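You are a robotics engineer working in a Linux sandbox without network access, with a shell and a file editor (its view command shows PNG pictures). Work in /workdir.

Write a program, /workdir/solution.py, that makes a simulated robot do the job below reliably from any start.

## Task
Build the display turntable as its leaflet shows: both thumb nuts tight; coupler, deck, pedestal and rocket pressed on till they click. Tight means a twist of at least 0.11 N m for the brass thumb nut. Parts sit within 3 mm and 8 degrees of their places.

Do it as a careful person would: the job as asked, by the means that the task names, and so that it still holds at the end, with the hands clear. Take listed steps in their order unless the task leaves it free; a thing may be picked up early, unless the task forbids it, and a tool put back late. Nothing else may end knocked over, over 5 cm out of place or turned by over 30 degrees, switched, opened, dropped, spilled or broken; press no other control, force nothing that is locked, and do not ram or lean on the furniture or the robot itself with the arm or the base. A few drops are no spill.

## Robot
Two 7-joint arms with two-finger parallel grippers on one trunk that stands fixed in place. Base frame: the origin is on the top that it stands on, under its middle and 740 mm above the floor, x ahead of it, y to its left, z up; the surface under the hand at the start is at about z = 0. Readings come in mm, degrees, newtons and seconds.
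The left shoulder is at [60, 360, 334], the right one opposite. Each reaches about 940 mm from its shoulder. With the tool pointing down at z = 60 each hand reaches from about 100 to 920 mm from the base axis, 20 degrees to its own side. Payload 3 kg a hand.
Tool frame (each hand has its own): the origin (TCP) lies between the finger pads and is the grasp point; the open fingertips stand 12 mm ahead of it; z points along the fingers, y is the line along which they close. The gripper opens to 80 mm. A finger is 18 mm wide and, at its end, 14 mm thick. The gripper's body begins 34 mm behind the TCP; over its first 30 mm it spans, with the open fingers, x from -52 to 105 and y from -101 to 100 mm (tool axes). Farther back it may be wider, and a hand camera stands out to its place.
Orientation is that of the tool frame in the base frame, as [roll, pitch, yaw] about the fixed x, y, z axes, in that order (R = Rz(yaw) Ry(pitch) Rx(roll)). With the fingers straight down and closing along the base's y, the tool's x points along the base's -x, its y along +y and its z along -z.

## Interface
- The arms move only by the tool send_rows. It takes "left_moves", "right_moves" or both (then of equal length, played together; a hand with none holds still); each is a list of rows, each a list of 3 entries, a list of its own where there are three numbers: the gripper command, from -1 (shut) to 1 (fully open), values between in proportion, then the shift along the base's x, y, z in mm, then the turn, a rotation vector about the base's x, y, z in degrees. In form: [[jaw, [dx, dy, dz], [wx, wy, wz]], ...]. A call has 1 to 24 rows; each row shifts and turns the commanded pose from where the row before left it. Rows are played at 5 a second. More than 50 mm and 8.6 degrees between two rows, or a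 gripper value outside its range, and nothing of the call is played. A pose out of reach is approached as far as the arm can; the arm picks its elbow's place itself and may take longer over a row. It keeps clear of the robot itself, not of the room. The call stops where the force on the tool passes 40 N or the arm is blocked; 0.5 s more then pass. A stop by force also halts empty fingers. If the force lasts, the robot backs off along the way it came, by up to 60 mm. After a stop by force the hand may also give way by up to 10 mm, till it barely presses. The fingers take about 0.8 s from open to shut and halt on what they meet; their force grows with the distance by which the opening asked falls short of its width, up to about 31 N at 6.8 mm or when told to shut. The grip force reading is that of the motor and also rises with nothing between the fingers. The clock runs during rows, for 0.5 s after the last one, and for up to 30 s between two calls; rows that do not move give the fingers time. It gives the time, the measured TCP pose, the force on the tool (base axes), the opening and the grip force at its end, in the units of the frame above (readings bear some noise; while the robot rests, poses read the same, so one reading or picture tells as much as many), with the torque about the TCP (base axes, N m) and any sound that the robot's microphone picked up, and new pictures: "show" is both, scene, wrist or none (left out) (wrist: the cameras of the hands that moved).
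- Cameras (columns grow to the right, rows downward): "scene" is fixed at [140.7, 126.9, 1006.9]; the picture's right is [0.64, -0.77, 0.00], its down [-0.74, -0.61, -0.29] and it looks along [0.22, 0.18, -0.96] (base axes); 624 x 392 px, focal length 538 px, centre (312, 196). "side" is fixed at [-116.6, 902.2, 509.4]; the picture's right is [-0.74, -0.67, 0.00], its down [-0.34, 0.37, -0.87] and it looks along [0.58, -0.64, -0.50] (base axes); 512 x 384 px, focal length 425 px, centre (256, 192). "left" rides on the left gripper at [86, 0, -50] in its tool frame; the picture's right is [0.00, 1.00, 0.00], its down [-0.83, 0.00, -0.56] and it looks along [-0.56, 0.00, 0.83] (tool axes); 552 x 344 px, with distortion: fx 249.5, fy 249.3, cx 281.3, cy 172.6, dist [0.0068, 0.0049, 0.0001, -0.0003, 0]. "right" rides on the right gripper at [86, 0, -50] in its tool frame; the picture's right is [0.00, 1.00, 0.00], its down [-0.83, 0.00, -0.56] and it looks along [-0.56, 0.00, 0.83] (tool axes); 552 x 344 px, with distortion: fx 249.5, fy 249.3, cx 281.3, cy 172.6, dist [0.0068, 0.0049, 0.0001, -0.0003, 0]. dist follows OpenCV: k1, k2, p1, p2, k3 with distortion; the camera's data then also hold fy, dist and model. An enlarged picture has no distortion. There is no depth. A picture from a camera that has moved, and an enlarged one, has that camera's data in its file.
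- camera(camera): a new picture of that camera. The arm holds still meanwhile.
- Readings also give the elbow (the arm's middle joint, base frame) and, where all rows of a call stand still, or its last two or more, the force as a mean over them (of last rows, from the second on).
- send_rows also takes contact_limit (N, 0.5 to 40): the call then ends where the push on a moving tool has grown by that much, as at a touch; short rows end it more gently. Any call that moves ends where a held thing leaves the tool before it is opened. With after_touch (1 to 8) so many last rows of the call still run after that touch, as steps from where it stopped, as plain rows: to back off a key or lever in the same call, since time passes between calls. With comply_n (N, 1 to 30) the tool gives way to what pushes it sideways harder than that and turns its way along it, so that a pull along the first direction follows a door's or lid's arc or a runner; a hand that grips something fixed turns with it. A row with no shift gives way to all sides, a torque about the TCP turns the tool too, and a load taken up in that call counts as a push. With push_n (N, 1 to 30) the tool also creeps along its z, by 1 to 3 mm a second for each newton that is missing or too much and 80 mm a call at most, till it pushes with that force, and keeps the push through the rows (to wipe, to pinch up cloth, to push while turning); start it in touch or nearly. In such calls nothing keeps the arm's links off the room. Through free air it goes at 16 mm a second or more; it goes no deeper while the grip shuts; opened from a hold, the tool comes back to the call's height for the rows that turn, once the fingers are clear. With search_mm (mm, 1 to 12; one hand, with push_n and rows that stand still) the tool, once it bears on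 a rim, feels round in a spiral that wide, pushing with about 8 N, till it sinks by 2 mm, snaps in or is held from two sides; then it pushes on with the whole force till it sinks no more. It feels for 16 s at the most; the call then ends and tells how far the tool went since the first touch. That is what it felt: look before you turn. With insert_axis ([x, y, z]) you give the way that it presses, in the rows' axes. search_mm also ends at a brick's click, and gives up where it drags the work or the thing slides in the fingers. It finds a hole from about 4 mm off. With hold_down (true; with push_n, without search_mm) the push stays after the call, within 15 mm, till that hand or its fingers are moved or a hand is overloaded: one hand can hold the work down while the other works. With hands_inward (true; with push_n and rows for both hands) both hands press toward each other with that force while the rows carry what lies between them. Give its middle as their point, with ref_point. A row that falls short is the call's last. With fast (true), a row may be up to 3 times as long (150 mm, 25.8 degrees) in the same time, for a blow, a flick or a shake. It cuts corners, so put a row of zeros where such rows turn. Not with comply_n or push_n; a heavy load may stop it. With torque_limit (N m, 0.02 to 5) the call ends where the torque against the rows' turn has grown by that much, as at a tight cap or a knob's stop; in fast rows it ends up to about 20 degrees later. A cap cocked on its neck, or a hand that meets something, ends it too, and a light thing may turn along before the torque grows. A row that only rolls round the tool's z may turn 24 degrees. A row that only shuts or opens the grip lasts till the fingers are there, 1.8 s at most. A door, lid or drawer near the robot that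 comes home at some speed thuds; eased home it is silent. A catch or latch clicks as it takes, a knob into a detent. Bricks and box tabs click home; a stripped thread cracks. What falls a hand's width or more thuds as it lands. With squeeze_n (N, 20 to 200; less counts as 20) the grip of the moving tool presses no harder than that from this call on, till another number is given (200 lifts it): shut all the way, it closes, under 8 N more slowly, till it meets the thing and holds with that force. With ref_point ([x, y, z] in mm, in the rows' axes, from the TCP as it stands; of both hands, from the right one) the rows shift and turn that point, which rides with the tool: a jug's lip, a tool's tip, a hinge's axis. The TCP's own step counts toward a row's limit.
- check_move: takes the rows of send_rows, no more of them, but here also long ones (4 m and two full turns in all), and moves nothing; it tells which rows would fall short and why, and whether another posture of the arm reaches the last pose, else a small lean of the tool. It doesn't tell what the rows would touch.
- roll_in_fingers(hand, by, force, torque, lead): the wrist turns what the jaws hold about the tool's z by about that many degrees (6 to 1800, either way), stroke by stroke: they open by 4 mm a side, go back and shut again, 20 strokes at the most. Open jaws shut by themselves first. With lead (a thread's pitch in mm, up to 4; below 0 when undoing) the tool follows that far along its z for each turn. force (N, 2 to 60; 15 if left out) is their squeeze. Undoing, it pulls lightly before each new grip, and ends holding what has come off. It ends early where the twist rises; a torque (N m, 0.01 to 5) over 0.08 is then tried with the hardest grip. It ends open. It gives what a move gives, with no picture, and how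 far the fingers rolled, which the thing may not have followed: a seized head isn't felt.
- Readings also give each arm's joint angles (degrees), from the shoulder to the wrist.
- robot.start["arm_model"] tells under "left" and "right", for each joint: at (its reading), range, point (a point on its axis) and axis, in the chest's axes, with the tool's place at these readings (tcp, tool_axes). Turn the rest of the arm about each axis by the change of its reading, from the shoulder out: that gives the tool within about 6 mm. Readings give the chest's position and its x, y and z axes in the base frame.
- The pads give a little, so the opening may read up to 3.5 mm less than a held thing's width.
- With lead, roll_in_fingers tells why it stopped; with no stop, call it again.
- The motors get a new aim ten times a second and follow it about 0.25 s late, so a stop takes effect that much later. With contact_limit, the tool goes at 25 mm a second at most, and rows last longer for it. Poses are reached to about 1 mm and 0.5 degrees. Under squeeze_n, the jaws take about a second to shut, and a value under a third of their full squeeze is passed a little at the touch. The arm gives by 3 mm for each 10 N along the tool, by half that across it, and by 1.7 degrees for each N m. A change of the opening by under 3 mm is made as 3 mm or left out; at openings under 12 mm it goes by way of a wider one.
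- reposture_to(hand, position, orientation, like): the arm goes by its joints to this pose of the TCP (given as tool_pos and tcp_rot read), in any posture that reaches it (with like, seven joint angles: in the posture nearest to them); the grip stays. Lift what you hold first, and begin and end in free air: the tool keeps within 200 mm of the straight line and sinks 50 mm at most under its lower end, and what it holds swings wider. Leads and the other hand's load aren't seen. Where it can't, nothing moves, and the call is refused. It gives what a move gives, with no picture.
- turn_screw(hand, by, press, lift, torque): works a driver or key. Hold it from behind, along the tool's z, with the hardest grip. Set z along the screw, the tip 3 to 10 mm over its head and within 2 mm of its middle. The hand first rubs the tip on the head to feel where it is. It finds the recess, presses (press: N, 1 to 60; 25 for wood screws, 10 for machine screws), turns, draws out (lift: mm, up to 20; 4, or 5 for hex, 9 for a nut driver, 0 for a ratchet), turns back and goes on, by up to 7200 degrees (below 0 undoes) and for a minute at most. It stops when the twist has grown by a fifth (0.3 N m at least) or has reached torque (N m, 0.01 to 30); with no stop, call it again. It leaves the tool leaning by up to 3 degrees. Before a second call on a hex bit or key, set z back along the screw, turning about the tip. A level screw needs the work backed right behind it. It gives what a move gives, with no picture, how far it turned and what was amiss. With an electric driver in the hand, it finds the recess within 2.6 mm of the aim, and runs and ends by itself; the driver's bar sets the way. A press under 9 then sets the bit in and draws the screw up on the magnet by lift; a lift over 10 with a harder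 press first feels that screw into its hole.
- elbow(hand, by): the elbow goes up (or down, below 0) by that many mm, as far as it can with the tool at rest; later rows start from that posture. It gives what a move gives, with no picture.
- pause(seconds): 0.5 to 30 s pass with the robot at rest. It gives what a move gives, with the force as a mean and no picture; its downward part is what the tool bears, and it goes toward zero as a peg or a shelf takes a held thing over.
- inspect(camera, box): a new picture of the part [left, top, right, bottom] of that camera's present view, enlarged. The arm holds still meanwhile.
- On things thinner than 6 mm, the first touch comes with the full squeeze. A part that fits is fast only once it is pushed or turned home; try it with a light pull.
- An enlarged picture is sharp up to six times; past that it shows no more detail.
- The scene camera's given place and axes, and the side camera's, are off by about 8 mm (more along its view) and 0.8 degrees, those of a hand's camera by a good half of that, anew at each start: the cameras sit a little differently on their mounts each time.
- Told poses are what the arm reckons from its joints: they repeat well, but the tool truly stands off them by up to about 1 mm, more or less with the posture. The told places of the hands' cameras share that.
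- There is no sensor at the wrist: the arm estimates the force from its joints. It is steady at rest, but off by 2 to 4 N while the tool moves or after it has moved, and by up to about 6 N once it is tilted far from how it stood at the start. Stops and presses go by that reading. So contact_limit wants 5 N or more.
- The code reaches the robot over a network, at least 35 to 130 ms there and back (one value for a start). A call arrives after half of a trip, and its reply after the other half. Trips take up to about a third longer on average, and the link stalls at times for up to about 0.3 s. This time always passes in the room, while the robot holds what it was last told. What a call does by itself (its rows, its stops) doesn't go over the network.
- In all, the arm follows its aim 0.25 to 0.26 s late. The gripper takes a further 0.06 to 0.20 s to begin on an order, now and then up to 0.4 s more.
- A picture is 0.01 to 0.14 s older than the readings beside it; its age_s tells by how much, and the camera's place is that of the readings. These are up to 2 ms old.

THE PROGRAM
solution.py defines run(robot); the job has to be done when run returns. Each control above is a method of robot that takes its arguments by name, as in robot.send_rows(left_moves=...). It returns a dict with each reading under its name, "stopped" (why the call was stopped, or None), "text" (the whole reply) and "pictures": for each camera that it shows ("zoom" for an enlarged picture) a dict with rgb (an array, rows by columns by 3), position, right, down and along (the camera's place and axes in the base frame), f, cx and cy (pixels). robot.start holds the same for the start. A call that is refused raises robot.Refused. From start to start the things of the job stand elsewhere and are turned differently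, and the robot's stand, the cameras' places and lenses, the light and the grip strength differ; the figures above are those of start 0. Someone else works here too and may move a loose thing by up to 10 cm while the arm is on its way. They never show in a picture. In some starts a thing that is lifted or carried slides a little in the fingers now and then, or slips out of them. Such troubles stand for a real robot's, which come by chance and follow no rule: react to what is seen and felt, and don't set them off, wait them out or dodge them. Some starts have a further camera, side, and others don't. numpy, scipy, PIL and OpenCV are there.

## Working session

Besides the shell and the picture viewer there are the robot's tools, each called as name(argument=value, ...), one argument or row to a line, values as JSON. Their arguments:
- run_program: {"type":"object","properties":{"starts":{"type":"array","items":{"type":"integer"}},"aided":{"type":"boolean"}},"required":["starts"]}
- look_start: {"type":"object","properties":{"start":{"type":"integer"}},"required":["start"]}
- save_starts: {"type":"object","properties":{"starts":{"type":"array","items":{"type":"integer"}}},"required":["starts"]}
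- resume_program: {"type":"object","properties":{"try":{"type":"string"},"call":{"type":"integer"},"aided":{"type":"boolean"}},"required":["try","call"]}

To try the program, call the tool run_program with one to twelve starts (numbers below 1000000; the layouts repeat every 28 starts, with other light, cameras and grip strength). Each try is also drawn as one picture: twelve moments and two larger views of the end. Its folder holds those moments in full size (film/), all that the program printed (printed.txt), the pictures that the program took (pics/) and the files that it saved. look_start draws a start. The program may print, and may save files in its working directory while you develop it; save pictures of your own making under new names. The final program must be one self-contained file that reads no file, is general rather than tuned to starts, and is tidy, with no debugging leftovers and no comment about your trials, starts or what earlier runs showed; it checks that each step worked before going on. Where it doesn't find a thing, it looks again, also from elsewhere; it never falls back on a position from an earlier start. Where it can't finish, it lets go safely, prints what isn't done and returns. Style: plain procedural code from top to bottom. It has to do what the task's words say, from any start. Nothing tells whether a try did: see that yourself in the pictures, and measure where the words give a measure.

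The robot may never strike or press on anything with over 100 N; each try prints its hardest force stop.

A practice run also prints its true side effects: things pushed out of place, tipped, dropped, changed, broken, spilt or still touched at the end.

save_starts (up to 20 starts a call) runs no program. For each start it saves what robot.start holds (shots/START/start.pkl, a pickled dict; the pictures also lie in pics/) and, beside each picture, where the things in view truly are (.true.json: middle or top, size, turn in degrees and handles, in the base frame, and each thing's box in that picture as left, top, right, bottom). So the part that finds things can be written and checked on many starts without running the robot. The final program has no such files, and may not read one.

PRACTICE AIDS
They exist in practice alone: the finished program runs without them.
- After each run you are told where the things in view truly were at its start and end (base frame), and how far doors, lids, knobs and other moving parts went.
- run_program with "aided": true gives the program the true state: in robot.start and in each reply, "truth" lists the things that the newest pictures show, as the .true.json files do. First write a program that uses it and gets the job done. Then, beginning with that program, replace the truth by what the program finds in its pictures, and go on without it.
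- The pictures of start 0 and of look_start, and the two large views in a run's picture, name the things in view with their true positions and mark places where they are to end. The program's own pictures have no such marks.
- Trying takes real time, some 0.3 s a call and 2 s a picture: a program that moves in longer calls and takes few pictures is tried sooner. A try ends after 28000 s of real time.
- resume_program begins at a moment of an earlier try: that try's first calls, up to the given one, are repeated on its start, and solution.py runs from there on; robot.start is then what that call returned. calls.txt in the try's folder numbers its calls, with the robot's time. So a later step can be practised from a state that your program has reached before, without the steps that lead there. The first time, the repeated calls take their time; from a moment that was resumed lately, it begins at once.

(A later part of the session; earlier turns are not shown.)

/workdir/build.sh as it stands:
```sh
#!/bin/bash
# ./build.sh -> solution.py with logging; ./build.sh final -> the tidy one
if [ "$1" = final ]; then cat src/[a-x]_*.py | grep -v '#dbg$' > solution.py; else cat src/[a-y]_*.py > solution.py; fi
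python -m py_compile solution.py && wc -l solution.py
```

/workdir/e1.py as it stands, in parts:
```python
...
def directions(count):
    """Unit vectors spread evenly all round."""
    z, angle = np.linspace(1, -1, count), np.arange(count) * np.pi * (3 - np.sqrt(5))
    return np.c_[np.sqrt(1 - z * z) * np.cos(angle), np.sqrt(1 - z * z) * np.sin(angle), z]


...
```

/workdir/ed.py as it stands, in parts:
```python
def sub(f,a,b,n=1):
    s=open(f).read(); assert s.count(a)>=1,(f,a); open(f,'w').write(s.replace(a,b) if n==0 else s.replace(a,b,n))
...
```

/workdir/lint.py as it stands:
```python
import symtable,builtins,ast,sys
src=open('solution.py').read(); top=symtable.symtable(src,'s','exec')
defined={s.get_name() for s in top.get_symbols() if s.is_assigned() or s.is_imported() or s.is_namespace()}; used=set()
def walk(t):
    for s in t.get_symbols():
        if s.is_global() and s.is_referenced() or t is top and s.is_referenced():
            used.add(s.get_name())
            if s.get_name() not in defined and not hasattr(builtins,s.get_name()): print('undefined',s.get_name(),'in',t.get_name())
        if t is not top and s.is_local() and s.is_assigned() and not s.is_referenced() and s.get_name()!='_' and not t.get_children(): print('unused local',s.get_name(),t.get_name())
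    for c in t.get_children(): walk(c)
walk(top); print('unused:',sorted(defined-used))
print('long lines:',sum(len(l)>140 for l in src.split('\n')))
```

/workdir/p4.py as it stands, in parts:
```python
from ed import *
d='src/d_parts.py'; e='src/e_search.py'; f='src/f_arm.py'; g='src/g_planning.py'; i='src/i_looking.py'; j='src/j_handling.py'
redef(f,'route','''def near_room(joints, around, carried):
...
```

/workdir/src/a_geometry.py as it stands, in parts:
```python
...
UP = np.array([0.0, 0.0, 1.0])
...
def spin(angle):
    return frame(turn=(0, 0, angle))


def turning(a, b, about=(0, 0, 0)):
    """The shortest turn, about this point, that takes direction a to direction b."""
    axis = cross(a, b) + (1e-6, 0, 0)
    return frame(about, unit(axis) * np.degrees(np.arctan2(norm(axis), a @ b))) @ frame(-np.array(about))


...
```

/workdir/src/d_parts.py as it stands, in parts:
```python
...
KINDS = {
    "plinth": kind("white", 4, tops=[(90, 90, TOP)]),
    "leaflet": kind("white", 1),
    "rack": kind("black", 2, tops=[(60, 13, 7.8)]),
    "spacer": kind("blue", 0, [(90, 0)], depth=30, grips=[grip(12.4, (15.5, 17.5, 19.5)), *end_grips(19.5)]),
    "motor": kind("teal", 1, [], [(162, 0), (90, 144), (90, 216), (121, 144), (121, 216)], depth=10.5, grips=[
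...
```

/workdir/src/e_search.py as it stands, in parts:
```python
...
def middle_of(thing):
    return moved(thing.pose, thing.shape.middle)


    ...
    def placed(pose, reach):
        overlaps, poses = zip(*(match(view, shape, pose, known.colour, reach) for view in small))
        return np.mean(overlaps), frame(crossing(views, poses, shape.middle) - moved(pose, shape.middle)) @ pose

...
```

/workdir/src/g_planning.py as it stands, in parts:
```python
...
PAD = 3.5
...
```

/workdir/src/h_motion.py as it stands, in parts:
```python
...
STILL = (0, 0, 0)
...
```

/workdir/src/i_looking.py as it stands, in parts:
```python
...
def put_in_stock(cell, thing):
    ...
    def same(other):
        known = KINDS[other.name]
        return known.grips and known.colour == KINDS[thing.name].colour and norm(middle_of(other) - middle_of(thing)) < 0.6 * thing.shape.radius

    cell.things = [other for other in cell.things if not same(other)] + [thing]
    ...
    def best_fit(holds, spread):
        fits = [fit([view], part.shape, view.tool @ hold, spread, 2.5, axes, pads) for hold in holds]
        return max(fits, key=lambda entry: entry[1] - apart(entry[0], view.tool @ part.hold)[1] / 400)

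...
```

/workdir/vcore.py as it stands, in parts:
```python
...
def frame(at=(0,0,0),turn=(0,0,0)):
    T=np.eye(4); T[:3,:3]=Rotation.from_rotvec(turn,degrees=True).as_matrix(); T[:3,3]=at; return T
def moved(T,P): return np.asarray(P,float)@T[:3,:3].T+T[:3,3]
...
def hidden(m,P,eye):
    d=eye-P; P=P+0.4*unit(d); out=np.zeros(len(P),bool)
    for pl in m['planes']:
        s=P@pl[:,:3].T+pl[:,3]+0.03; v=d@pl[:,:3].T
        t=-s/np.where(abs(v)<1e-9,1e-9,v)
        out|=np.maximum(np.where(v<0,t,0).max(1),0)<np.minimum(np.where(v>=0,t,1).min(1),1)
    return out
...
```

```bash
cd /workdir; cat src/e_search.py
```

```text
# ---------------------------------------------------------------- finding things by colour and outline

WOOD = np.array([170.0, 150.0, 112.0])
# Each colour as (log red/green, log blue/green, log brightness), less that of the wooden top: mean and spread.
COLOURS = {
    "wood": ((0, 0, -0.1), (0.025, 0.04, 0.35)), "card": ((0.08, -0.08, -0.1), (0.02, 0.03, 0.25)),
    "brass": ((0.1, -0.45, -0.25), (0.07, 0.14, 0.45)), "black": ((-0.1, 0.21, -0.7), (0.045, 0.075, 0.33)),
    "white": ((-0.125, 0.23, 0.42), (0.035, 0.05, 0.25)), "teal": ((-0.25, 0.23, 0.05), (0.07, 0.06, 0.35)),
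    "blue": ((-0.35, 0.68, -0.6), (0.16, 0.18, 0.4)), "red": ((0.7, 0.15, -0.7), (0.28, 0.14, 0.45)),
    "steel": ((-0.12, 0.23, 0), (0.06, 0.08, 0.1)), "petrol": ((-0.77, 0.35, -0.1), (0.1, 0.06, 0.35)),
}
CELL = 4
GROUND = np.stack(np.meshgrid(np.arange(0, 760, CELL), np.arange(-600, 920, CELL), 0.0, indexing="ij"), -1)[:, :, 0]


def white_balance(views):
    """The gains for red, green and blue that give the wooden top in these views its usual colour."""
    spots, samples = box(np.arange(130, 470, 5), np.arange(-200, 480, 5), [0]), []
    for view in views:
        pixels = np.int32(project(view, spots))
        samples.append(view.image[tuple(pixels[((pixels >= 0) & (pixels < view.size)).all(1)].T[::-1])])
    samples = np.vstack(samples) + 1
    tints = np.log(samples / samples[:, [1]])
    woody = np.ones(len(samples), bool)
    for limit in (0.15, 0.1, 0.07, 0.07):
        woody = norm(tints - np.median(tints[woody], axis=0), axis=1) < limit
    return np.float32(WOOD / np.median(samples[woody], axis=0))


def on_level(view, pixel, height):
    """The point at this height that the pixel shows."""
    ray = view.camera[:3, :3] @ np.r_[(pixel - view.centre) / view.f, 1]
    return view.camera[:3, 3] + ray * (height - view.camera[2, 3]) / min(ray[2], -0.1)


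def pixels_per_mm(view):
    return view.f / norm(on_level(view, view.size / 2, 0) - view.camera[:3, 3])


def read_colours(view):
    """Give the view, for each colour, a map of how surely each pixel has it."""
    logs = np.log((view.image + 6) / (WOOD + 6))
    tint, brightness = logs[..., [0, 2]] - logs[..., [1]], logs[..., 1]
    is_wood = np.float32(norm(tint, axis=2) < 0.11)
    level = cv2.GaussianBlur(brightness * is_wood, (0, 0), 25) / (cv2.GaussianBlur(is_wood, (0, 0), 25) + 0.01)
    features = np.dstack([tint, brightness - level])
    odds = {name: (1 + (((features - mean) / spread) ** 2).sum(2) / 6) ** -4.5 / np.prod(spread)
            for name, (mean, spread) in COLOURS.items()}
    total = sum(odds.values())
    view.colours = {name: np.float32(value / total) for name, value in odds.items()}
    view.colours["teal"] += view.colours.pop("petrol")
    for name in ("blue", "brass"):  # a long patch of these colours is a lead of another kit
        _, labels, patches, _ = cv2.connectedComponentsWithStats(np.uint8(view.colours[name] > 0.3))
        view.colours[name][(patches[:, 2:4].max(1)[labels] > 75 * pixels_per_mm(view)) & (labels > 0)] = 0
    view.clear = np.ones(is_wood.shape, np.float32)
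    for shape, pose in view.screens:
        block_out(view, shape, pose)


def block_out(view, shape, pose):
    """Leave out of the search what this shape covers in the view."""
    view.clear[cv2.dilate(painted(view, shape, pose, [None, *COLOURS], view.size), np.ones((5, 5))) > 0] = 0


def rub_out_racks(view, things):
    """A rack is darker than the black parts; take its shade out of the view's black, so that a part lying on it stands out."""
    brightness = view.image.mean(2)
    for rack in (thing for thing in things if thing.name == "rack"):
        covered = painted(view, rack.shape, rack.pose, ["black"], view.size) * (view.clear > 0)
        if covered.any():
            dark = brightness < 1.5 * np.percentile(brightness[covered > 0], 40)
            view.colours["black"][dark & (cv2.dilate(covered, np.ones((int(6 * pixels_per_mm(view)) | 1,) * 2)) > 0)] = 0


def bare_wood(views, spots):
    """For a grid of spots on the top: how surely some view shows bare wood there, or -1 where none sees it."""
    return np.max([cv2.remap(np.where(view.clear > 0, view.colours["wood"], -1), np.float32(project(view, spots)), None,
                             cv2.INTER_NEAREST, borderValue=-1) for view in views], axis=0)


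def open_ground(views, known):
    """Which cells of the top bear nothing but what stands on these known points; even a thin lead takes a cell."""
    def narrowed(view):
        scale = pixels_per_mm(view)
        wood = cv2.erode(cv2.GaussianBlur(view.colours["wood"], (0, 0), scale), np.ones((int(10 * scale) + 1,) * 2))
        return changed(view, colours={"wood": wood})

    distance = cKDTree(known[known[:, 2] < 50, :2]).query(GROUND[..., :2], distance_upper_bound=20)[0]
    return (bare_wood(map(narrowed, views), GROUND) > 0.35) | (distance < 14)


def find_leaflets(views, behind):
    """The leaning sheets farther off than `behind`: each hides a wide block of the top, with wood before and beside it."""
    wood = bare_wood(views, GROUND)
    deep, wide = 40 // CELL, 420 // CELL
    pattern = np.full((deep + 4, wide + 8), 3, np.float32)
    pattern[:4], pattern[4:, 4:-4] = 1, -0.8
    score = cv2.matchTemplate(np.where(wood < 0, 0, 2 * wood - 1), pattern / abs(pattern).sum(), cv2.TM_CCORR)
    score[:int(behind / CELL)] = 0
    leaflets = []
    while score.max() > 0.45:
        row, column = np.unravel_index(score.argmax(), score.shape)
        score[:, max(0, column - wide):column + wide] = 0
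        pose = frame(GROUND[row + 4, column + 4] + (94, 208, 0), (0, 0, -90))
        leaflets.append(thing_at("leaflet", fit(views, SHAPES["leaflet"], pose, np.array([3, 3, 0, 0, 0, 3]), 8)[0]))
    return leaflets


def thing_at(name, pose, sureness=1.0, shape=None):
    return SimpleNamespace(name=name, shape=shape or SHAPES[name], tops=KINDS[name].tops, pose=pose, sureness=sureness)


def middle_of(thing):
    return moved(thing.pose, thing.shape.middle)


def window(image, corner, size):
    return cv2.warpAffine(image, np.float32([[1, 0, -corner[0]], [0, 1, -corner[1]]]), tuple(map(int, size)), flags=cv2.INTER_NEAREST)


def match(view, shape, pose, colour, reach):
    """Slide the shape's coloured picture over the view. Gives the overlap (0 to 1) and the pose at the best place."""
    middle = moved(pose, shape.middle)
    scale = view.f / max(moved(inv(view.camera), middle)[2], 40)
    rim, reach = int(max(2, (2.5 + 0.04 * shape.radius) * scale)), int(reach * scale) + 1
    pixels = np.clip(project(view, moved(pose, shape.corners)), -reach - 150, view.size + reach + 150)
    corner = np.int32(pixels.min(0)) - rim - 1
    size = np.int32(pixels.max(0)) + rim + 2 - corner
    names = sorted({name for name, _ in shape.solids if name})
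    canvas = painted(view, shape, pose, names, size, corner)
    clear = window(view.clear, corner - reach, size + 2 * reach)

    def total(name, mask):
        share = clear * window(view.colours[name], corner - reach, size + 2 * reach) if name else clear
        return cv2.matchTemplate(share, np.float32(mask), cv2.TM_CCORR)

    seen = total(None, canvas > 0)
    around = (cv2.dilate(canvas, cv2.getStructuringElement(cv2.MORPH_ELLIPSE, (2 * rim + 1,) * 2)) > 0) & (canvas == 0)
    common = sum(total(name, canvas == k + 1) for k, name in enumerate(names))
    least = (0.9 if shape.radius < 70 else 0.6) * np.count_nonzero(canvas)
    overlap = common / (np.maximum(seen, least) + total(colour, around) + 1) * (seen > 0.8 * least)
    _, best, _, place = cv2.minMaxLoc(overlap)
    return best, frame(on_level(view, project(view, middle) + place - reach, middle[2]) - middle) @ pose


def settled(shape, pose, floor):
    return raised(pose, floor - moved(pose, shape.corners)[:, 2].min())


def toppled(name, pose, floor=0):
    """The pose in which the part comes to rest when it is let go in this one."""
    shape, falls = SHAPES[name], FALLS[name]
    corners, up = moved(pose, shape.corners), pose[:3, :3] @ falls.ends[falls.starts.query(pose[2, :3])[1]]
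    return settled(shape, turning(up, UP, corners[corners[:, 2].argmin()]) @ pose, floor)


def ways_to_lie(name, fallen):
    """The poses in which the thing can rest, with its middle over the origin."""
    shape, known = SHAPES[name], KINDS[name]
    poses = []
    for tilt, roll in known.rests + (known.tumbles if fallen else []):
        span = 360 if tilt % 180 else 360 / known.symmetry if known.symmetry else 1
        for yaw in np.arange(0, span, np.clip(600 / shape.radius, 8, 20)):
            poses.append(settled(shape, spin(yaw) @ frame(turn=(0, tilt, 0)) @ spin(roll) @ frame(-shape.middle), 0))
    return poses


def floor_at(view, pixel, things):
    """The height of what a loose part seen at this pixel would rest on."""
    heights = [0.0]
    for thing in things:
        for half_x, half_y, height in thing.tops:
            x, y, _ = abs(moved(inv(thing.pose), on_level(view, pixel, thing.pose[2, 3] + height + 8)))
            if x < half_x and y < half_y:
                heights.append(thing.pose[2, 3] + height)
    return max(heights)


def shrunk(view, scale):
    """The colour maps of the view at a smaller size."""
    small = {name: cv2.resize(image, None, fx=scale, fy=scale, interpolation=cv2.INTER_AREA)
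             for name, image in [*view.colours.items(), (None, view.clear)]}
    return SimpleNamespace(camera=view.camera, f=view.f * scale, centre=(view.centre + 0.5) * scale - 0.5,
                           size=np.array(small[None].shape[::-1]), clear=small[None], colours=small)


def guesses(view, name, shape, supports, fallen):
    """The thing in those poses in which it would explain a patch of its colour in this view."""
    colour, poses = KINDS[name].colour, ways_to_lie(name, fallen)
    view = shrunk(view, min(1, 20 / (shape.radius * pixels_per_mm(view))))
    radius = shape.radius * pixels_per_mm(view)
    blurred = cv2.GaussianBlur(view.colours[colour] * view.clear, (0, 0), 0.25 * radius)
    peaks = (blurred >= cv2.dilate(blurred, np.ones((int(1.4 * radius) | 1,) * 2))) & (blurred > 0.15)
    for pixel in np.argwhere(peaks)[np.argsort(-blurred[peaks])][:14, ::-1]:
        floor, tries = floor_at(view, pixel, supports) * UP, []
        for pose in poses:
            middle = moved(pose, shape.middle)
            pose = frame(on_level(view, pixel, (middle + floor)[2]) - middle) @ pose
            tries.append(match(view, shape, pose, colour, 0.8 * shape.radius))
        tries.sort(key=lambda entry: -entry[0])
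        for overlap, pose in tries[:3]:
            if overlap > max(0.3, 0.9 * tries[0][0]):
                for reach in (0.3, 0.1):
                    pose = match(view, shape, pose, colour, reach * shape.radius)[1]
                yield thing_at(name, pose, overlap, shape)


def judged(views, thing):
    """The thing, fitted anew to the views that show it, with how sure that is (0 to 1)."""
    shape, known, middle = thing.shape, KINDS[thing.name], middle_of(thing)
    views = [view for view in views if (abs(project(view, middle) - view.size / 2) < view.size / 2).all()] or views
    turn = 8 if known.symmetry or abs(thing.pose[2, 2]) < 0.99 else 0
    pose, share = fit(views, shape, thing.pose, np.array([3, 3, 0, 0, 0, turn]), 2 + 0.04 * shape.radius)
    overlaps = [match(view, shape, pose, known.colour, 1)[0] for view in views]
    wood = bare_wood(views, ring(shape.radius + 6, 0, middle)[None])
    standing = 1 if moved(pose, shape.corners)[:, 2].min() > 3 else min(1, 4 * np.mean(wood > 0.5))
    return changed(thing, pose=pose, share=share, sureness=standing * share * sum(overlaps) / max(1, np.count_nonzero(overlaps)))


def explained(view, thing, others):
    """Whether the others already account for most of the coloured patch where the thing is seen."""
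    others = [other for other in others if (other.name == "rack") == (thing.name == "rack")]
    own, *taken = (painted(view, each.shape, each.pose, [KINDS[thing.name].colour], view.size) for each in [thing, *others])
    taken = cv2.dilate(np.max([0 * own, *taken], axis=0), np.ones((3, 3)))
    return taken[own > 0].sum() >= 0.55 * own.sum()


def near_enough(view, thing):
    """Whether the view is fine enough there to tell one thing from another."""
    return norm(middle_of(thing) - view.camera[:3, 3]) / view.f < max(1.5, thing.shape.radius / 30)


def new_guesses(view, name, shape, known, fallen=False):
    """Those guesses that are neither a known thing nor a drawing on a leaflet."""
    def drawn(thing, sheet):
        return hidden(sheet.shape, moved(inv(sheet.pose) @ thing.pose, shape.corners), moved(inv(sheet.pose), view.camera[:3, 3])).mean() > 0.35

    return [guess for guess in guesses(view, name, shape, known, fallen) if near_enough(view, guess) and not explained(view, guess, known)
            and not any(drawn(guess, sheet) for sheet in known if sheet.name == "leaflet")]


def suspects(views, name, known):
    """The likeliest few patches of the part's colour that nothing known explains; it may lie there in some odd pose."""
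    found, things = [(guess, view) for view in views for guess in new_guesses(view, name, SHAPES[name], known, fallen=True)], []
    for guess, view in sorted(found, key=lambda entry: -entry[0].sureness):
        if len(things) < 3 and not explained(view, guess, things):
            things.append(guess)
            yield guess


def detect(views, shapes, known=()):
    """The things of these kinds (name: shape) that the views show besides the known ones, the surest first."""
    found = [(judged([view], guess), view) for name, shape in shapes.items() for view in views
             for guess in new_guesses(view, name, shape, known)]
    things = []
    for thing, view in sorted(found, key=lambda entry: -entry[0].sureness):
        if thing.sureness > 0.2 and not explained(view, thing, [*known, *things]):
            things.append(judged(views, thing))
    return sorted([thing for thing in things if thing.sureness > 0.2], key=lambda thing: -thing.sureness)


def in_sight(view, thing, others):
    """Whether the view would show nearly all of the thing."""
    points = moved(thing.pose, thing.shape.corners)
    clear = cv2.remap(view.clear, np.float32(project(view, points))[None], None, cv2.INTER_NEAREST)[0] > 0
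    for other in others:
        if other is not thing and clear.mean() > 0.85:
            clear &= ~hidden(other.shape, moved(inv(other.pose), points + 0.5 * UP), moved(inv(other.pose), view.camera[:3, 3]))
    return clear.mean() > 0.85 and near_enough(view, thing)


def crossing(views, poses, point):
    """Where a model's point truly is, if each view sees it in the direction that its pose tells."""
    eyes = [view.camera[:3, 3] for view in views]
    across = [np.eye(3) - 0.999 * np.outer(ray, ray) for ray in (unit(moved(pose, point) - eye) for pose, eye in zip(poses, eyes))]
    return np.linalg.solve(sum(across), sum(flat @ moved(pose, point) for flat, pose in zip(across, poses)))


def sunk(thing, others):
    """How deep the thing would stick in the top or in what stands on it."""
    corners = moved(thing.pose, thing.shape.corners)
    depths = [-corners[:, 2].min()]
    for other in others:
        x, y, z = moved(inv(other.pose), corners).T
        depths += [np.min([half_x - abs(x), half_y - abs(y), height - z], axis=0).max() for half_x, half_y, height in other.tops]
    return max(depths)


def in_any_pose(views, thing, others):
    """The thing in whatever pose best matches these close views from several sides."""
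    shape, known = thing.shape, KINDS[thing.name]
    small = [shrunk(view, min(1, 16 / (shape.radius * pixels_per_mm(view)))) for view in views]
    screens = [(other.shape, other.pose) for other in others if other.name == "plinth"]

    def placed(pose, reach):
        overlaps, poses = zip(*(match(view, shape, pose, known.colour, reach) for view in small))
        return np.mean(overlaps), frame(crossing(views, poses, shape.middle) - moved(pose, shape.middle)) @ pose

    def likeliest(poses, count):
        return [pose for _, pose in sorted((placed(middle @ pose, 0.5 * shape.radius) for pose in poses), key=lambda entry: -entry[0])[:count]]

    def fitted(pose, reach):
        pose, share = fit(views, shape, pose, np.array([3, 3, 3, 10, 10, 10]), reach, screens=screens)
        depth = sunk(changed(thing, pose=pose), others)
        share *= 0.75 if depth < -6 else 1 / (1 + max(0, depth - 1.5) ** 2)
        overlap = np.mean([match(view, shape, pose, known.colour, 1)[0] for view in small])
        return changed(thing, pose=pose, share=share, sureness=share * np.sqrt(overlap))

    middle = frame(moved(placed(thing.pose, 0.3 * shape.radius + 14)[1], shape.middle))
    lowest_axis = {"deck": 0.5, "spacer": -0.05}.get(thing.name, -2)  # a deck falls flat; a spacer is the same either way up
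    rolls = np.arange(0, 360 / known.symmetry, 22.5) if known.symmetry else [0]
    odd = [turning(UP, axis) @ spin(roll) @ frame(-shape.middle) for axis, roll in product(directions(100 if known.symmetry else 200), rolls)
           if axis[2] > lowest_axis]
    level = likeliest([frame(-moved(pose, shape.middle)) @ pose for pose in ways_to_lie(thing.name, fallen=True)], 14)
    level = [raised(pose, sunk(changed(thing, pose=pose), others)) for pose in level]
    fits = [fitted(pose, 1 + 0.12 * shape.radius) for pose in [thing.pose, *level, *likeliest(odd, 24)]]
    for count in (6, 2):
        fits = [fitted(each.pose, 1 + 0.06 * shape.radius) for each in sorted(fits, key=lambda each: -each.sureness)[:count]]
    return max(fits, key=lambda each: each.sureness)
```

```bash
cd /workdir; cat lint.py | tail -5; awk 'length>140{print FILENAME":"FNR": "length": "$0}' solution.py; sed -n 1,400p src/b_shapes.py | head -150
```

```text
            if s.get_name() not in defined and not hasattr(builtins,s.get_name()): print('undefined',s.get_name(),'in',t.get_name())
        if t is not top and s.is_local() and s.is_assigned() and not s.is_referenced() and s.get_name()!='_' and not t.get_children(): print('unused local',s.get_name(),t.get_name())
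    for c in t.get_children(): walk(c)
walk(top); print('unused:',sorted(defined-used))
print('long lines:',sum(len(l)>140 for l in src.split('\n')))
solution.py:615: 144:         return hidden(sheet.shape, moved(inv(sheet.pose) @ thing.pose, shape.corners), moved(inv(sheet.pose), view.camera[:3, 3])).mean() > 0.35
solution.py:679: 143:         return [pose for _, pose in sorted((placed(middle @ pose, 0.5 * shape.radius) for pose in poses), key=lambda entry: -entry[0])[:count]]
solution.py:691: 141:     odd = [turning(UP, axis) @ spin(roll) @ frame(-shape.middle) for axis, roll in product(directions(100 if known.symmetry else 200), rolls)
solution.py:916: 141:     if max(off_line, norm(path - path[0], axis=1).max() - norm(path[-1] - path[0])) < 130 and path[:, 2].min() > path[[0, -1], 2].min() - 30:
solution.py:1380: 141:     marks = [(np.array([(8.75, side * (opening / 2 + y), z) for y, z in line]), np.array([1.0, 0, 0])) for line in lines for side in (1, -1)]
solution.py:1538: 144:         return known.grips and known.colour == KINDS[thing.name].colour and norm(middle_of(other) - middle_of(thing)) < 0.6 * thing.shape.radius
solution.py:1576: 141:         slides = [frame((x, 0, z + PAD), (0, tilt, 0)) @ frame(-PAD * UP) for x, z, tilt in product((0, 4, -4), (0, 4, 8, -3), (0, 12, -12))]
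solution.py:1622: 148: PECKS = [(0, 0, 0)] * 2 + [moved(spin(turn), (radius, 0, 0)) for radius, count in ((0.55, 6), (1.1, 10)) for turn in np.arange(0, 360, 360 / count)]

# ---------------------------------------------------------------- solid models

def box(xs, ys, zs):
    return np.array([[x, y, z] for x in xs for y in ys for z in zs], float)


def ring(radius, z, at=(0, 0)):
    count = int(np.clip(4 * np.ceil(2.6 * np.sqrt(radius)), 16, 96))
    angle = np.arange(count) * 2 * np.pi / count
    radius *= 2 / (1 + np.cos(np.pi / count))
    return np.c_[at[0] + radius * np.cos(angle), at[1] + radius * np.sin(angle), np.full(count, float(z))]


def lathe(profile, at=(0, 0)):
    widest = max(radius for radius, _ in profile)
    return np.vstack([(ring(widest, 0) * radius / widest) + [*at, z] for radius, z in profile])


def fourfold(colour, points, first=0):
    return [(colour, moved(spin(first + 90 * k), points)) for k in range(4)]


def inside(planes, points):
    return (points @ planes[:, :3].T + planes[:, 3]).max(1) < 0


def edge_rows(a, b, normal_1, normal_2, step):
    """Points along an edge, each with the edge's way, its two face normals and its share of the length."""
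    count = max(1, round(norm(b - a) / step))
    points = a + (np.arange(count)[:, None] + 0.5) / count * (b - a)
    return np.c_[points, np.tile([*unit(b - a), *normal_1, *normal_2, norm(b - a) / count], (count, 1))]


def make_shape(solids, marks=(), step=1.0):
    """A model from convex solids (colour, corners) and flat marks (corners, normal).

    A solid without a colour takes up room and hides things, but is not looked for in a picture.
    """
    hulls = [ConvexHull(points) for _, points in solids]
    planes = [np.unique(hull.equations.round(5), axis=0) for hull in hulls]
    edges, skin = [np.zeros((0, 13))], []
    for k, ((colour, points), hull) in enumerate(zip(solids, hulls)):
        normals, rows = hull.equations[:, :3], []
        for i, (corners, neighbours) in enumerate(zip(hull.simplices, hull.neighbors)):
            n = int(np.ptp(points[corners], axis=0).max() / (3 * step)) + 1
            skin.append(np.array([(a, b, n - a - b) for a in range(n + 1) for b in range(n + 1 - a)]) @ points[corners] / n)
            rows += [edge_rows(*points[np.delete(corners, c)], normals[i], normals[j], step)
                     for c, j in enumerate(neighbours) if j > i and normals[i] @ normals[j] < 0.99999]
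        rows = np.vstack(rows)
        for other in [planes[j] for j in range(len(solids)) if j != k and solids[j][0] == colour]:
            at, a, b = rows[:, :3], 0.3 * rows[:, 6:9], 0.3 * rows[:, 9:12]
            seam = (inside(other, at + a - b) | inside(other, at - a + b)) & ~inside(other, at + a + b)
            rows = rows[~seam]
        if colour:
            edges.append(rows)
    for points, normal in marks:
        edges += [edge_rows(a, b, normal, normal, step) for a, b in zip(points, np.roll(points, -1, 0))]
    edges, skin = np.vstack(edges), np.vstack(skin)
    bend = (edges[:, 6:9] * edges[:, 9:12]).sum(1)
    corners = np.vstack([points for _, points in solids])
    middle = (corners.min(0) + corners.max(0)) / 2
    return SimpleNamespace(
        solids=solids, marks=list(marks), planes=planes, corners=corners, middle=middle,
        radius=norm(corners - middle, axis=1).max(), at=edges[:, :3], way=edges[:, 3:6], normal_1=edges[:, 6:9],
        normal_2=edges[:, 9:12], length=edges[:, 12], sharp=(bend < 0.8) | (bend > 0.99999),
        skin=skin[np.unique((skin / (2 * step)).round(), axis=0, return_index=True)[1]])


def joined(pieces):
    """One model of several pieces, each given as (shape, pose)."""
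    return make_shape([(colour, moved(pose, points)) for shape, pose in pieces for colour, points in shape.solids],
                      [(moved(pose, points), pose[:3, :3] @ normal) for shape, pose in pieces for points, normal in shape.marks], 1.2)


def falls_of(shape):
    """Many ways up in which the shape could be let go on a level top, and for each the way up in which it comes to rest."""
    weight = np.average([points.mean(0) for _, points in shape.solids], 0, [ConvexHull(points).volume for _, points in shape.solids])
    ups = np.r_[directions(4000), -np.unique(ConvexHull(shape.corners).equations[:, :3].round(4), axis=0)]
    height, tree = (ups @ (weight - shape.corners).T).max(1), cKDTree(ups)
    distance, near = tree.query(ups, 25)
    onward = near[np.arange(len(ups)), ((height[near] - height[:, None]) / (distance + 1e-3)).argmin(1)]
    for _ in range(8):
        onward = onward[onward]
    return SimpleNamespace(starts=tree, ends=ups[onward])


def bore(radius, top):
    return [(ring(radius, top), UP), (ring(radius, 0), -UP)]


TOP = 26.5
STUDS = [(14, 31.5), (14, -31.5)]
STUD_SOLIDS = [("black", lathe([(1.95, TOP), (1.95, 55.7), (1.3, 56.5)], at)) for at in STUDS]
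FIN = np.array([[x, y, z] for x, z in ((8, 8.2), (22.1, -0.5), (22.1, 12.2), (11, 30)) for y in (-1, 1)])
SHAPES = {
    "plinth": make_shape(
        [(None, box((-90, 90), (-90, 90), (0, TOP - 0.5))), ("white", box((-88.8, 88.8), (-88.8, 88.8), (TOP - 0.3, TOP)))]
        + STUD_SOLIDS + fourfold("card", box((65, 71), (-6, 6), (TOP, TOP + 8.8)), 45), step=1.2),
    "spacer": make_shape([("blue", lathe([(6.2, 0), (6.2, 19.5)]))], bore(2.35, 19.5), 0.6),
    "motor": make_shape(
        [("teal", lathe([(24, 0), (24, 19.5)])), ("teal", lathe([(5.1, 19.5), (5.1, 25.5)], (-14, 0))),
         ("teal", lathe([(3.3, 25.5), (3.3, 34.7)], (-14, 0))), ("teal", box((18.5, 29.4), (-13.2, 13.2), (0.6, 18.4))),
         ("teal", box((29.4, 39.3), (-11.5, 11.5), (4, 18.4))), (None, box((39.3, 47), (-8, 8), (10, 12)))]
        + [("teal", np.r_[lathe([(5.9, 18), (5.9, 19.5)], (0, side * 31.2)), box((-9.5, 9.5), (side * 21.3,), (18, 19.5))])
           for side in (1, -1)], [(ring(2.37, 19.5, (0, side * 31.5)), UP) for side in (1, -1)], 0.8),
    "nut": make_shape([("brass", lathe([(9, 3.7), (9, 12.7)])), ("brass", lathe([(6, 0), (6, 3.7)]))], bore(2.35, 12.7), 0.6),
    "post": make_shape(
        [("black", box((-10, 10), (-7, 7), (0, 24))),
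         ("white", moved(frame((0, 0, 33), (90, 0, 0)), lathe([(7, -3.25), (8, -2.25), (8, 2.25), (7, 3.25)])))]
        + [("black", box((-4.8, 4.8), (side * 3.6, side * 6.8), (24, 36.5))) for side in (1, -1)], step=0.8),
    "coupler": make_shape(
        [("black", lathe([(8.4, 0), (8.4, 10.8)])), ("black", lathe([(10.4, 10.8), (10.4, 13.4)])),
         ("black", lathe([(4.9, 13.4), (4.9, 24.3), (3.7, 25.5)]))]
        + fourfold("black", box((9, 38), (-3.7, 3.7), (10.8, 13.4))), [(ring(3.5, 0), -UP)], 0.8),
    "deck": make_shape([("card", lathe([(80, 0), (80, 4)])), ("card", lathe([(15, 4), (15, 18.6)]))], step=1.5),
    "pedestal": make_shape(
        [("black", lathe([(21.9, 0), (21.9, 21), (14, 26.5)])), ("black", lathe([(14, 26.5), (14, 30)])),
         ("brass", lathe([(4, 30), (4, 40), (3, 41)]))], [(ring(15.3, 0), -UP)]),
    "rocket": make_shape(
        [("steel", lathe([(9.5, 0), (9.5, 11.6)])), ("white", lathe([(9.5, 11.6), (12.05, 22), (12.55, 40), (12.03, 58)])),
         ("red", lathe([(12.03, 58), (7.86, 74.8), (1.4, 86.6)]))] + fourfold("red", FIN), [(ring(4.33, 0), -UP)]),
    "rack": make_shape([("black", box((-60.5, 60.5), (-13.5, 13.5), (0, 7.8)))]
                       + [(None, lathe([(1.55, 7.8), (1.55, 13.4)], (x, 0))) for x in (-45, -15, 15, 45)], step=1.2),
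    "leaflet": make_shape([("white", np.array([[x, y + d, z] for x in (-210, 210) for y, z in ((-96, 0), (90, 265)) for d in (0, 2)]))],
                          step=4),
}


def finger_boxes(opening):
    """The room that the two fingers take up, as (low corner, high corner) in the tool frame."""
    half = opening / 2
    return np.array([np.sort([(-wide, side * half, back), (wide, side * (half + thick), front)], axis=0) for side in (1, -1)
                     for wide, thick, back, front in ((9.2, 14.5, -9, 11.8), (11, 27, -40, -9))])


def finger_shape(opening):
    return make_shape([(None, box(*corners.T)) for corners in finger_boxes(opening - 0.6)], step=5)
```

```bash
cd /workdir; cat > e.py <<'E'
from ed import *
sub('src/e_search.py','''        return hidden(sheet.shape, moved(inv(sheet.pose) @ thing.pose, shape.corners), moved(inv(sheet.pose), view.camera[:3, 3])).mean() > 0.35
''','''        corners, eye = moved(inv(sheet.pose) @ thing.pose, shape.corners), moved(inv(sheet.pose), view.camera[:3, 3])
        return hidden(sheet.shape, corners, eye).mean() > 0.35
''')
sub('src/e_search.py','''        return [pose for _, pose in sorted((placed(middle @ pose, 0.5 * shape.radius) for pose in poses), key=lambda entry: -entry[0])[:count]]
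''','''        tries = sorted((placed(middle @ pose, 0.5 * shape.radius) for pose in poses), key=lambda entry: -entry[0])
        return [pose for _, pose in tries[:count]]
''')
sub('src/e_search.py','''    odd = [turning(UP, axis) @ spin(roll) @ frame(-shape.middle) for axis, roll in product(directions(100 if known.symmetry else 200), rolls)
           if axis[2] > lowest_axis]
''','''    odd = [turning(UP, axis) @ spin(roll) @ frame(-shape.middle)
           for axis, roll in product(directions(100 if known.symmetry else 200), rolls) if axis[2] > lowest_axis]
''')
sub('src/f_arm.py','''    if max(off_line, norm(path - path[0], axis=1).max() - norm(path[-1] - path[0])) < 130 and path[:, 2].min() > path[[0, -1], 2].min() - 30:
''','''    past_end = norm(path - path[0], axis=1).max() - norm(path[-1] - path[0])
    if max(off_line, past_end) < 130 and path[:, 2].min() > path[[0, -1], 2].min() - 30:
''')
sub('src/i_looking.py','''    marks = [(np.array([(8.75, side * (opening / 2 + y), z) for y, z in line]), np.array([1.0, 0, 0])) for line in lines for side in (1, -1)]
''','''    marks = [(np.array([(8.75, side * (opening / 2 + y), z) for y, z in line]), np.array([1.0, 0, 0]))
             for line in lines for side in (1, -1)]
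''')
sub('src/i_looking.py','''        known = KINDS[other.name]
        return known.grips and known.colour == KINDS[thing.name].colour and norm(middle_of(other) - middle_of(thing)) < 0.6 * thing.shape.radius
''','''        known, distance = KINDS[other.name], norm(middle_of(other) - middle_of(thing))
        return known.grips and known.colour == KINDS[thing.name].colour and distance < 0.6 * thing.shape.radius
''')
sub('src/i_looking.py','''        slides = [frame((x, 0, z + PAD), (0, tilt, 0)) @ frame(-PAD * UP) for x, z, tilt in product((0, 4, -4), (0, 4, 8, -3), (0, 12, -12))]
        other, best = best_fit([slide @ part.hold @ spin(turn) for slide in slides for turn in turns if turn in (-8, 0, 8)], loose)
''','''        slid = [frame((x, 0, z + PAD), (0, tilt, 0)) @ frame(-PAD * UP) @ part.hold
                for x, z, tilt in product((0, 4, -4), (0, 4, 8, -3), (0, 12, -12))]
        other, best = best_fit([hold @ spin(turn) for hold in slid for turn in turns if turn in (-8, 0, 8)], loose)
''')
sub('src/j_handling.py','''PECKS = [(0, 0, 0)] * 2 + [moved(spin(turn), (radius, 0, 0)) for radius, count in ((0.55, 6), (1.1, 10)) for turn in np.arange(0, 360, 360 / count)]
''','''PECKS = [STILL] * 2 + [moved(spin(turn), (radius, 0, 0)) for radius, step in ((0.55, 60), (1.1, 36)) for turn in range(0, 360, step)]
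''')
E
python e.py; ./build.sh final; python lint.py | tail -2; ./build.sh
```

```text
1968 solution.py
unused: ['falls_of', 'run']
long lines: 0
2047 solution.py
```

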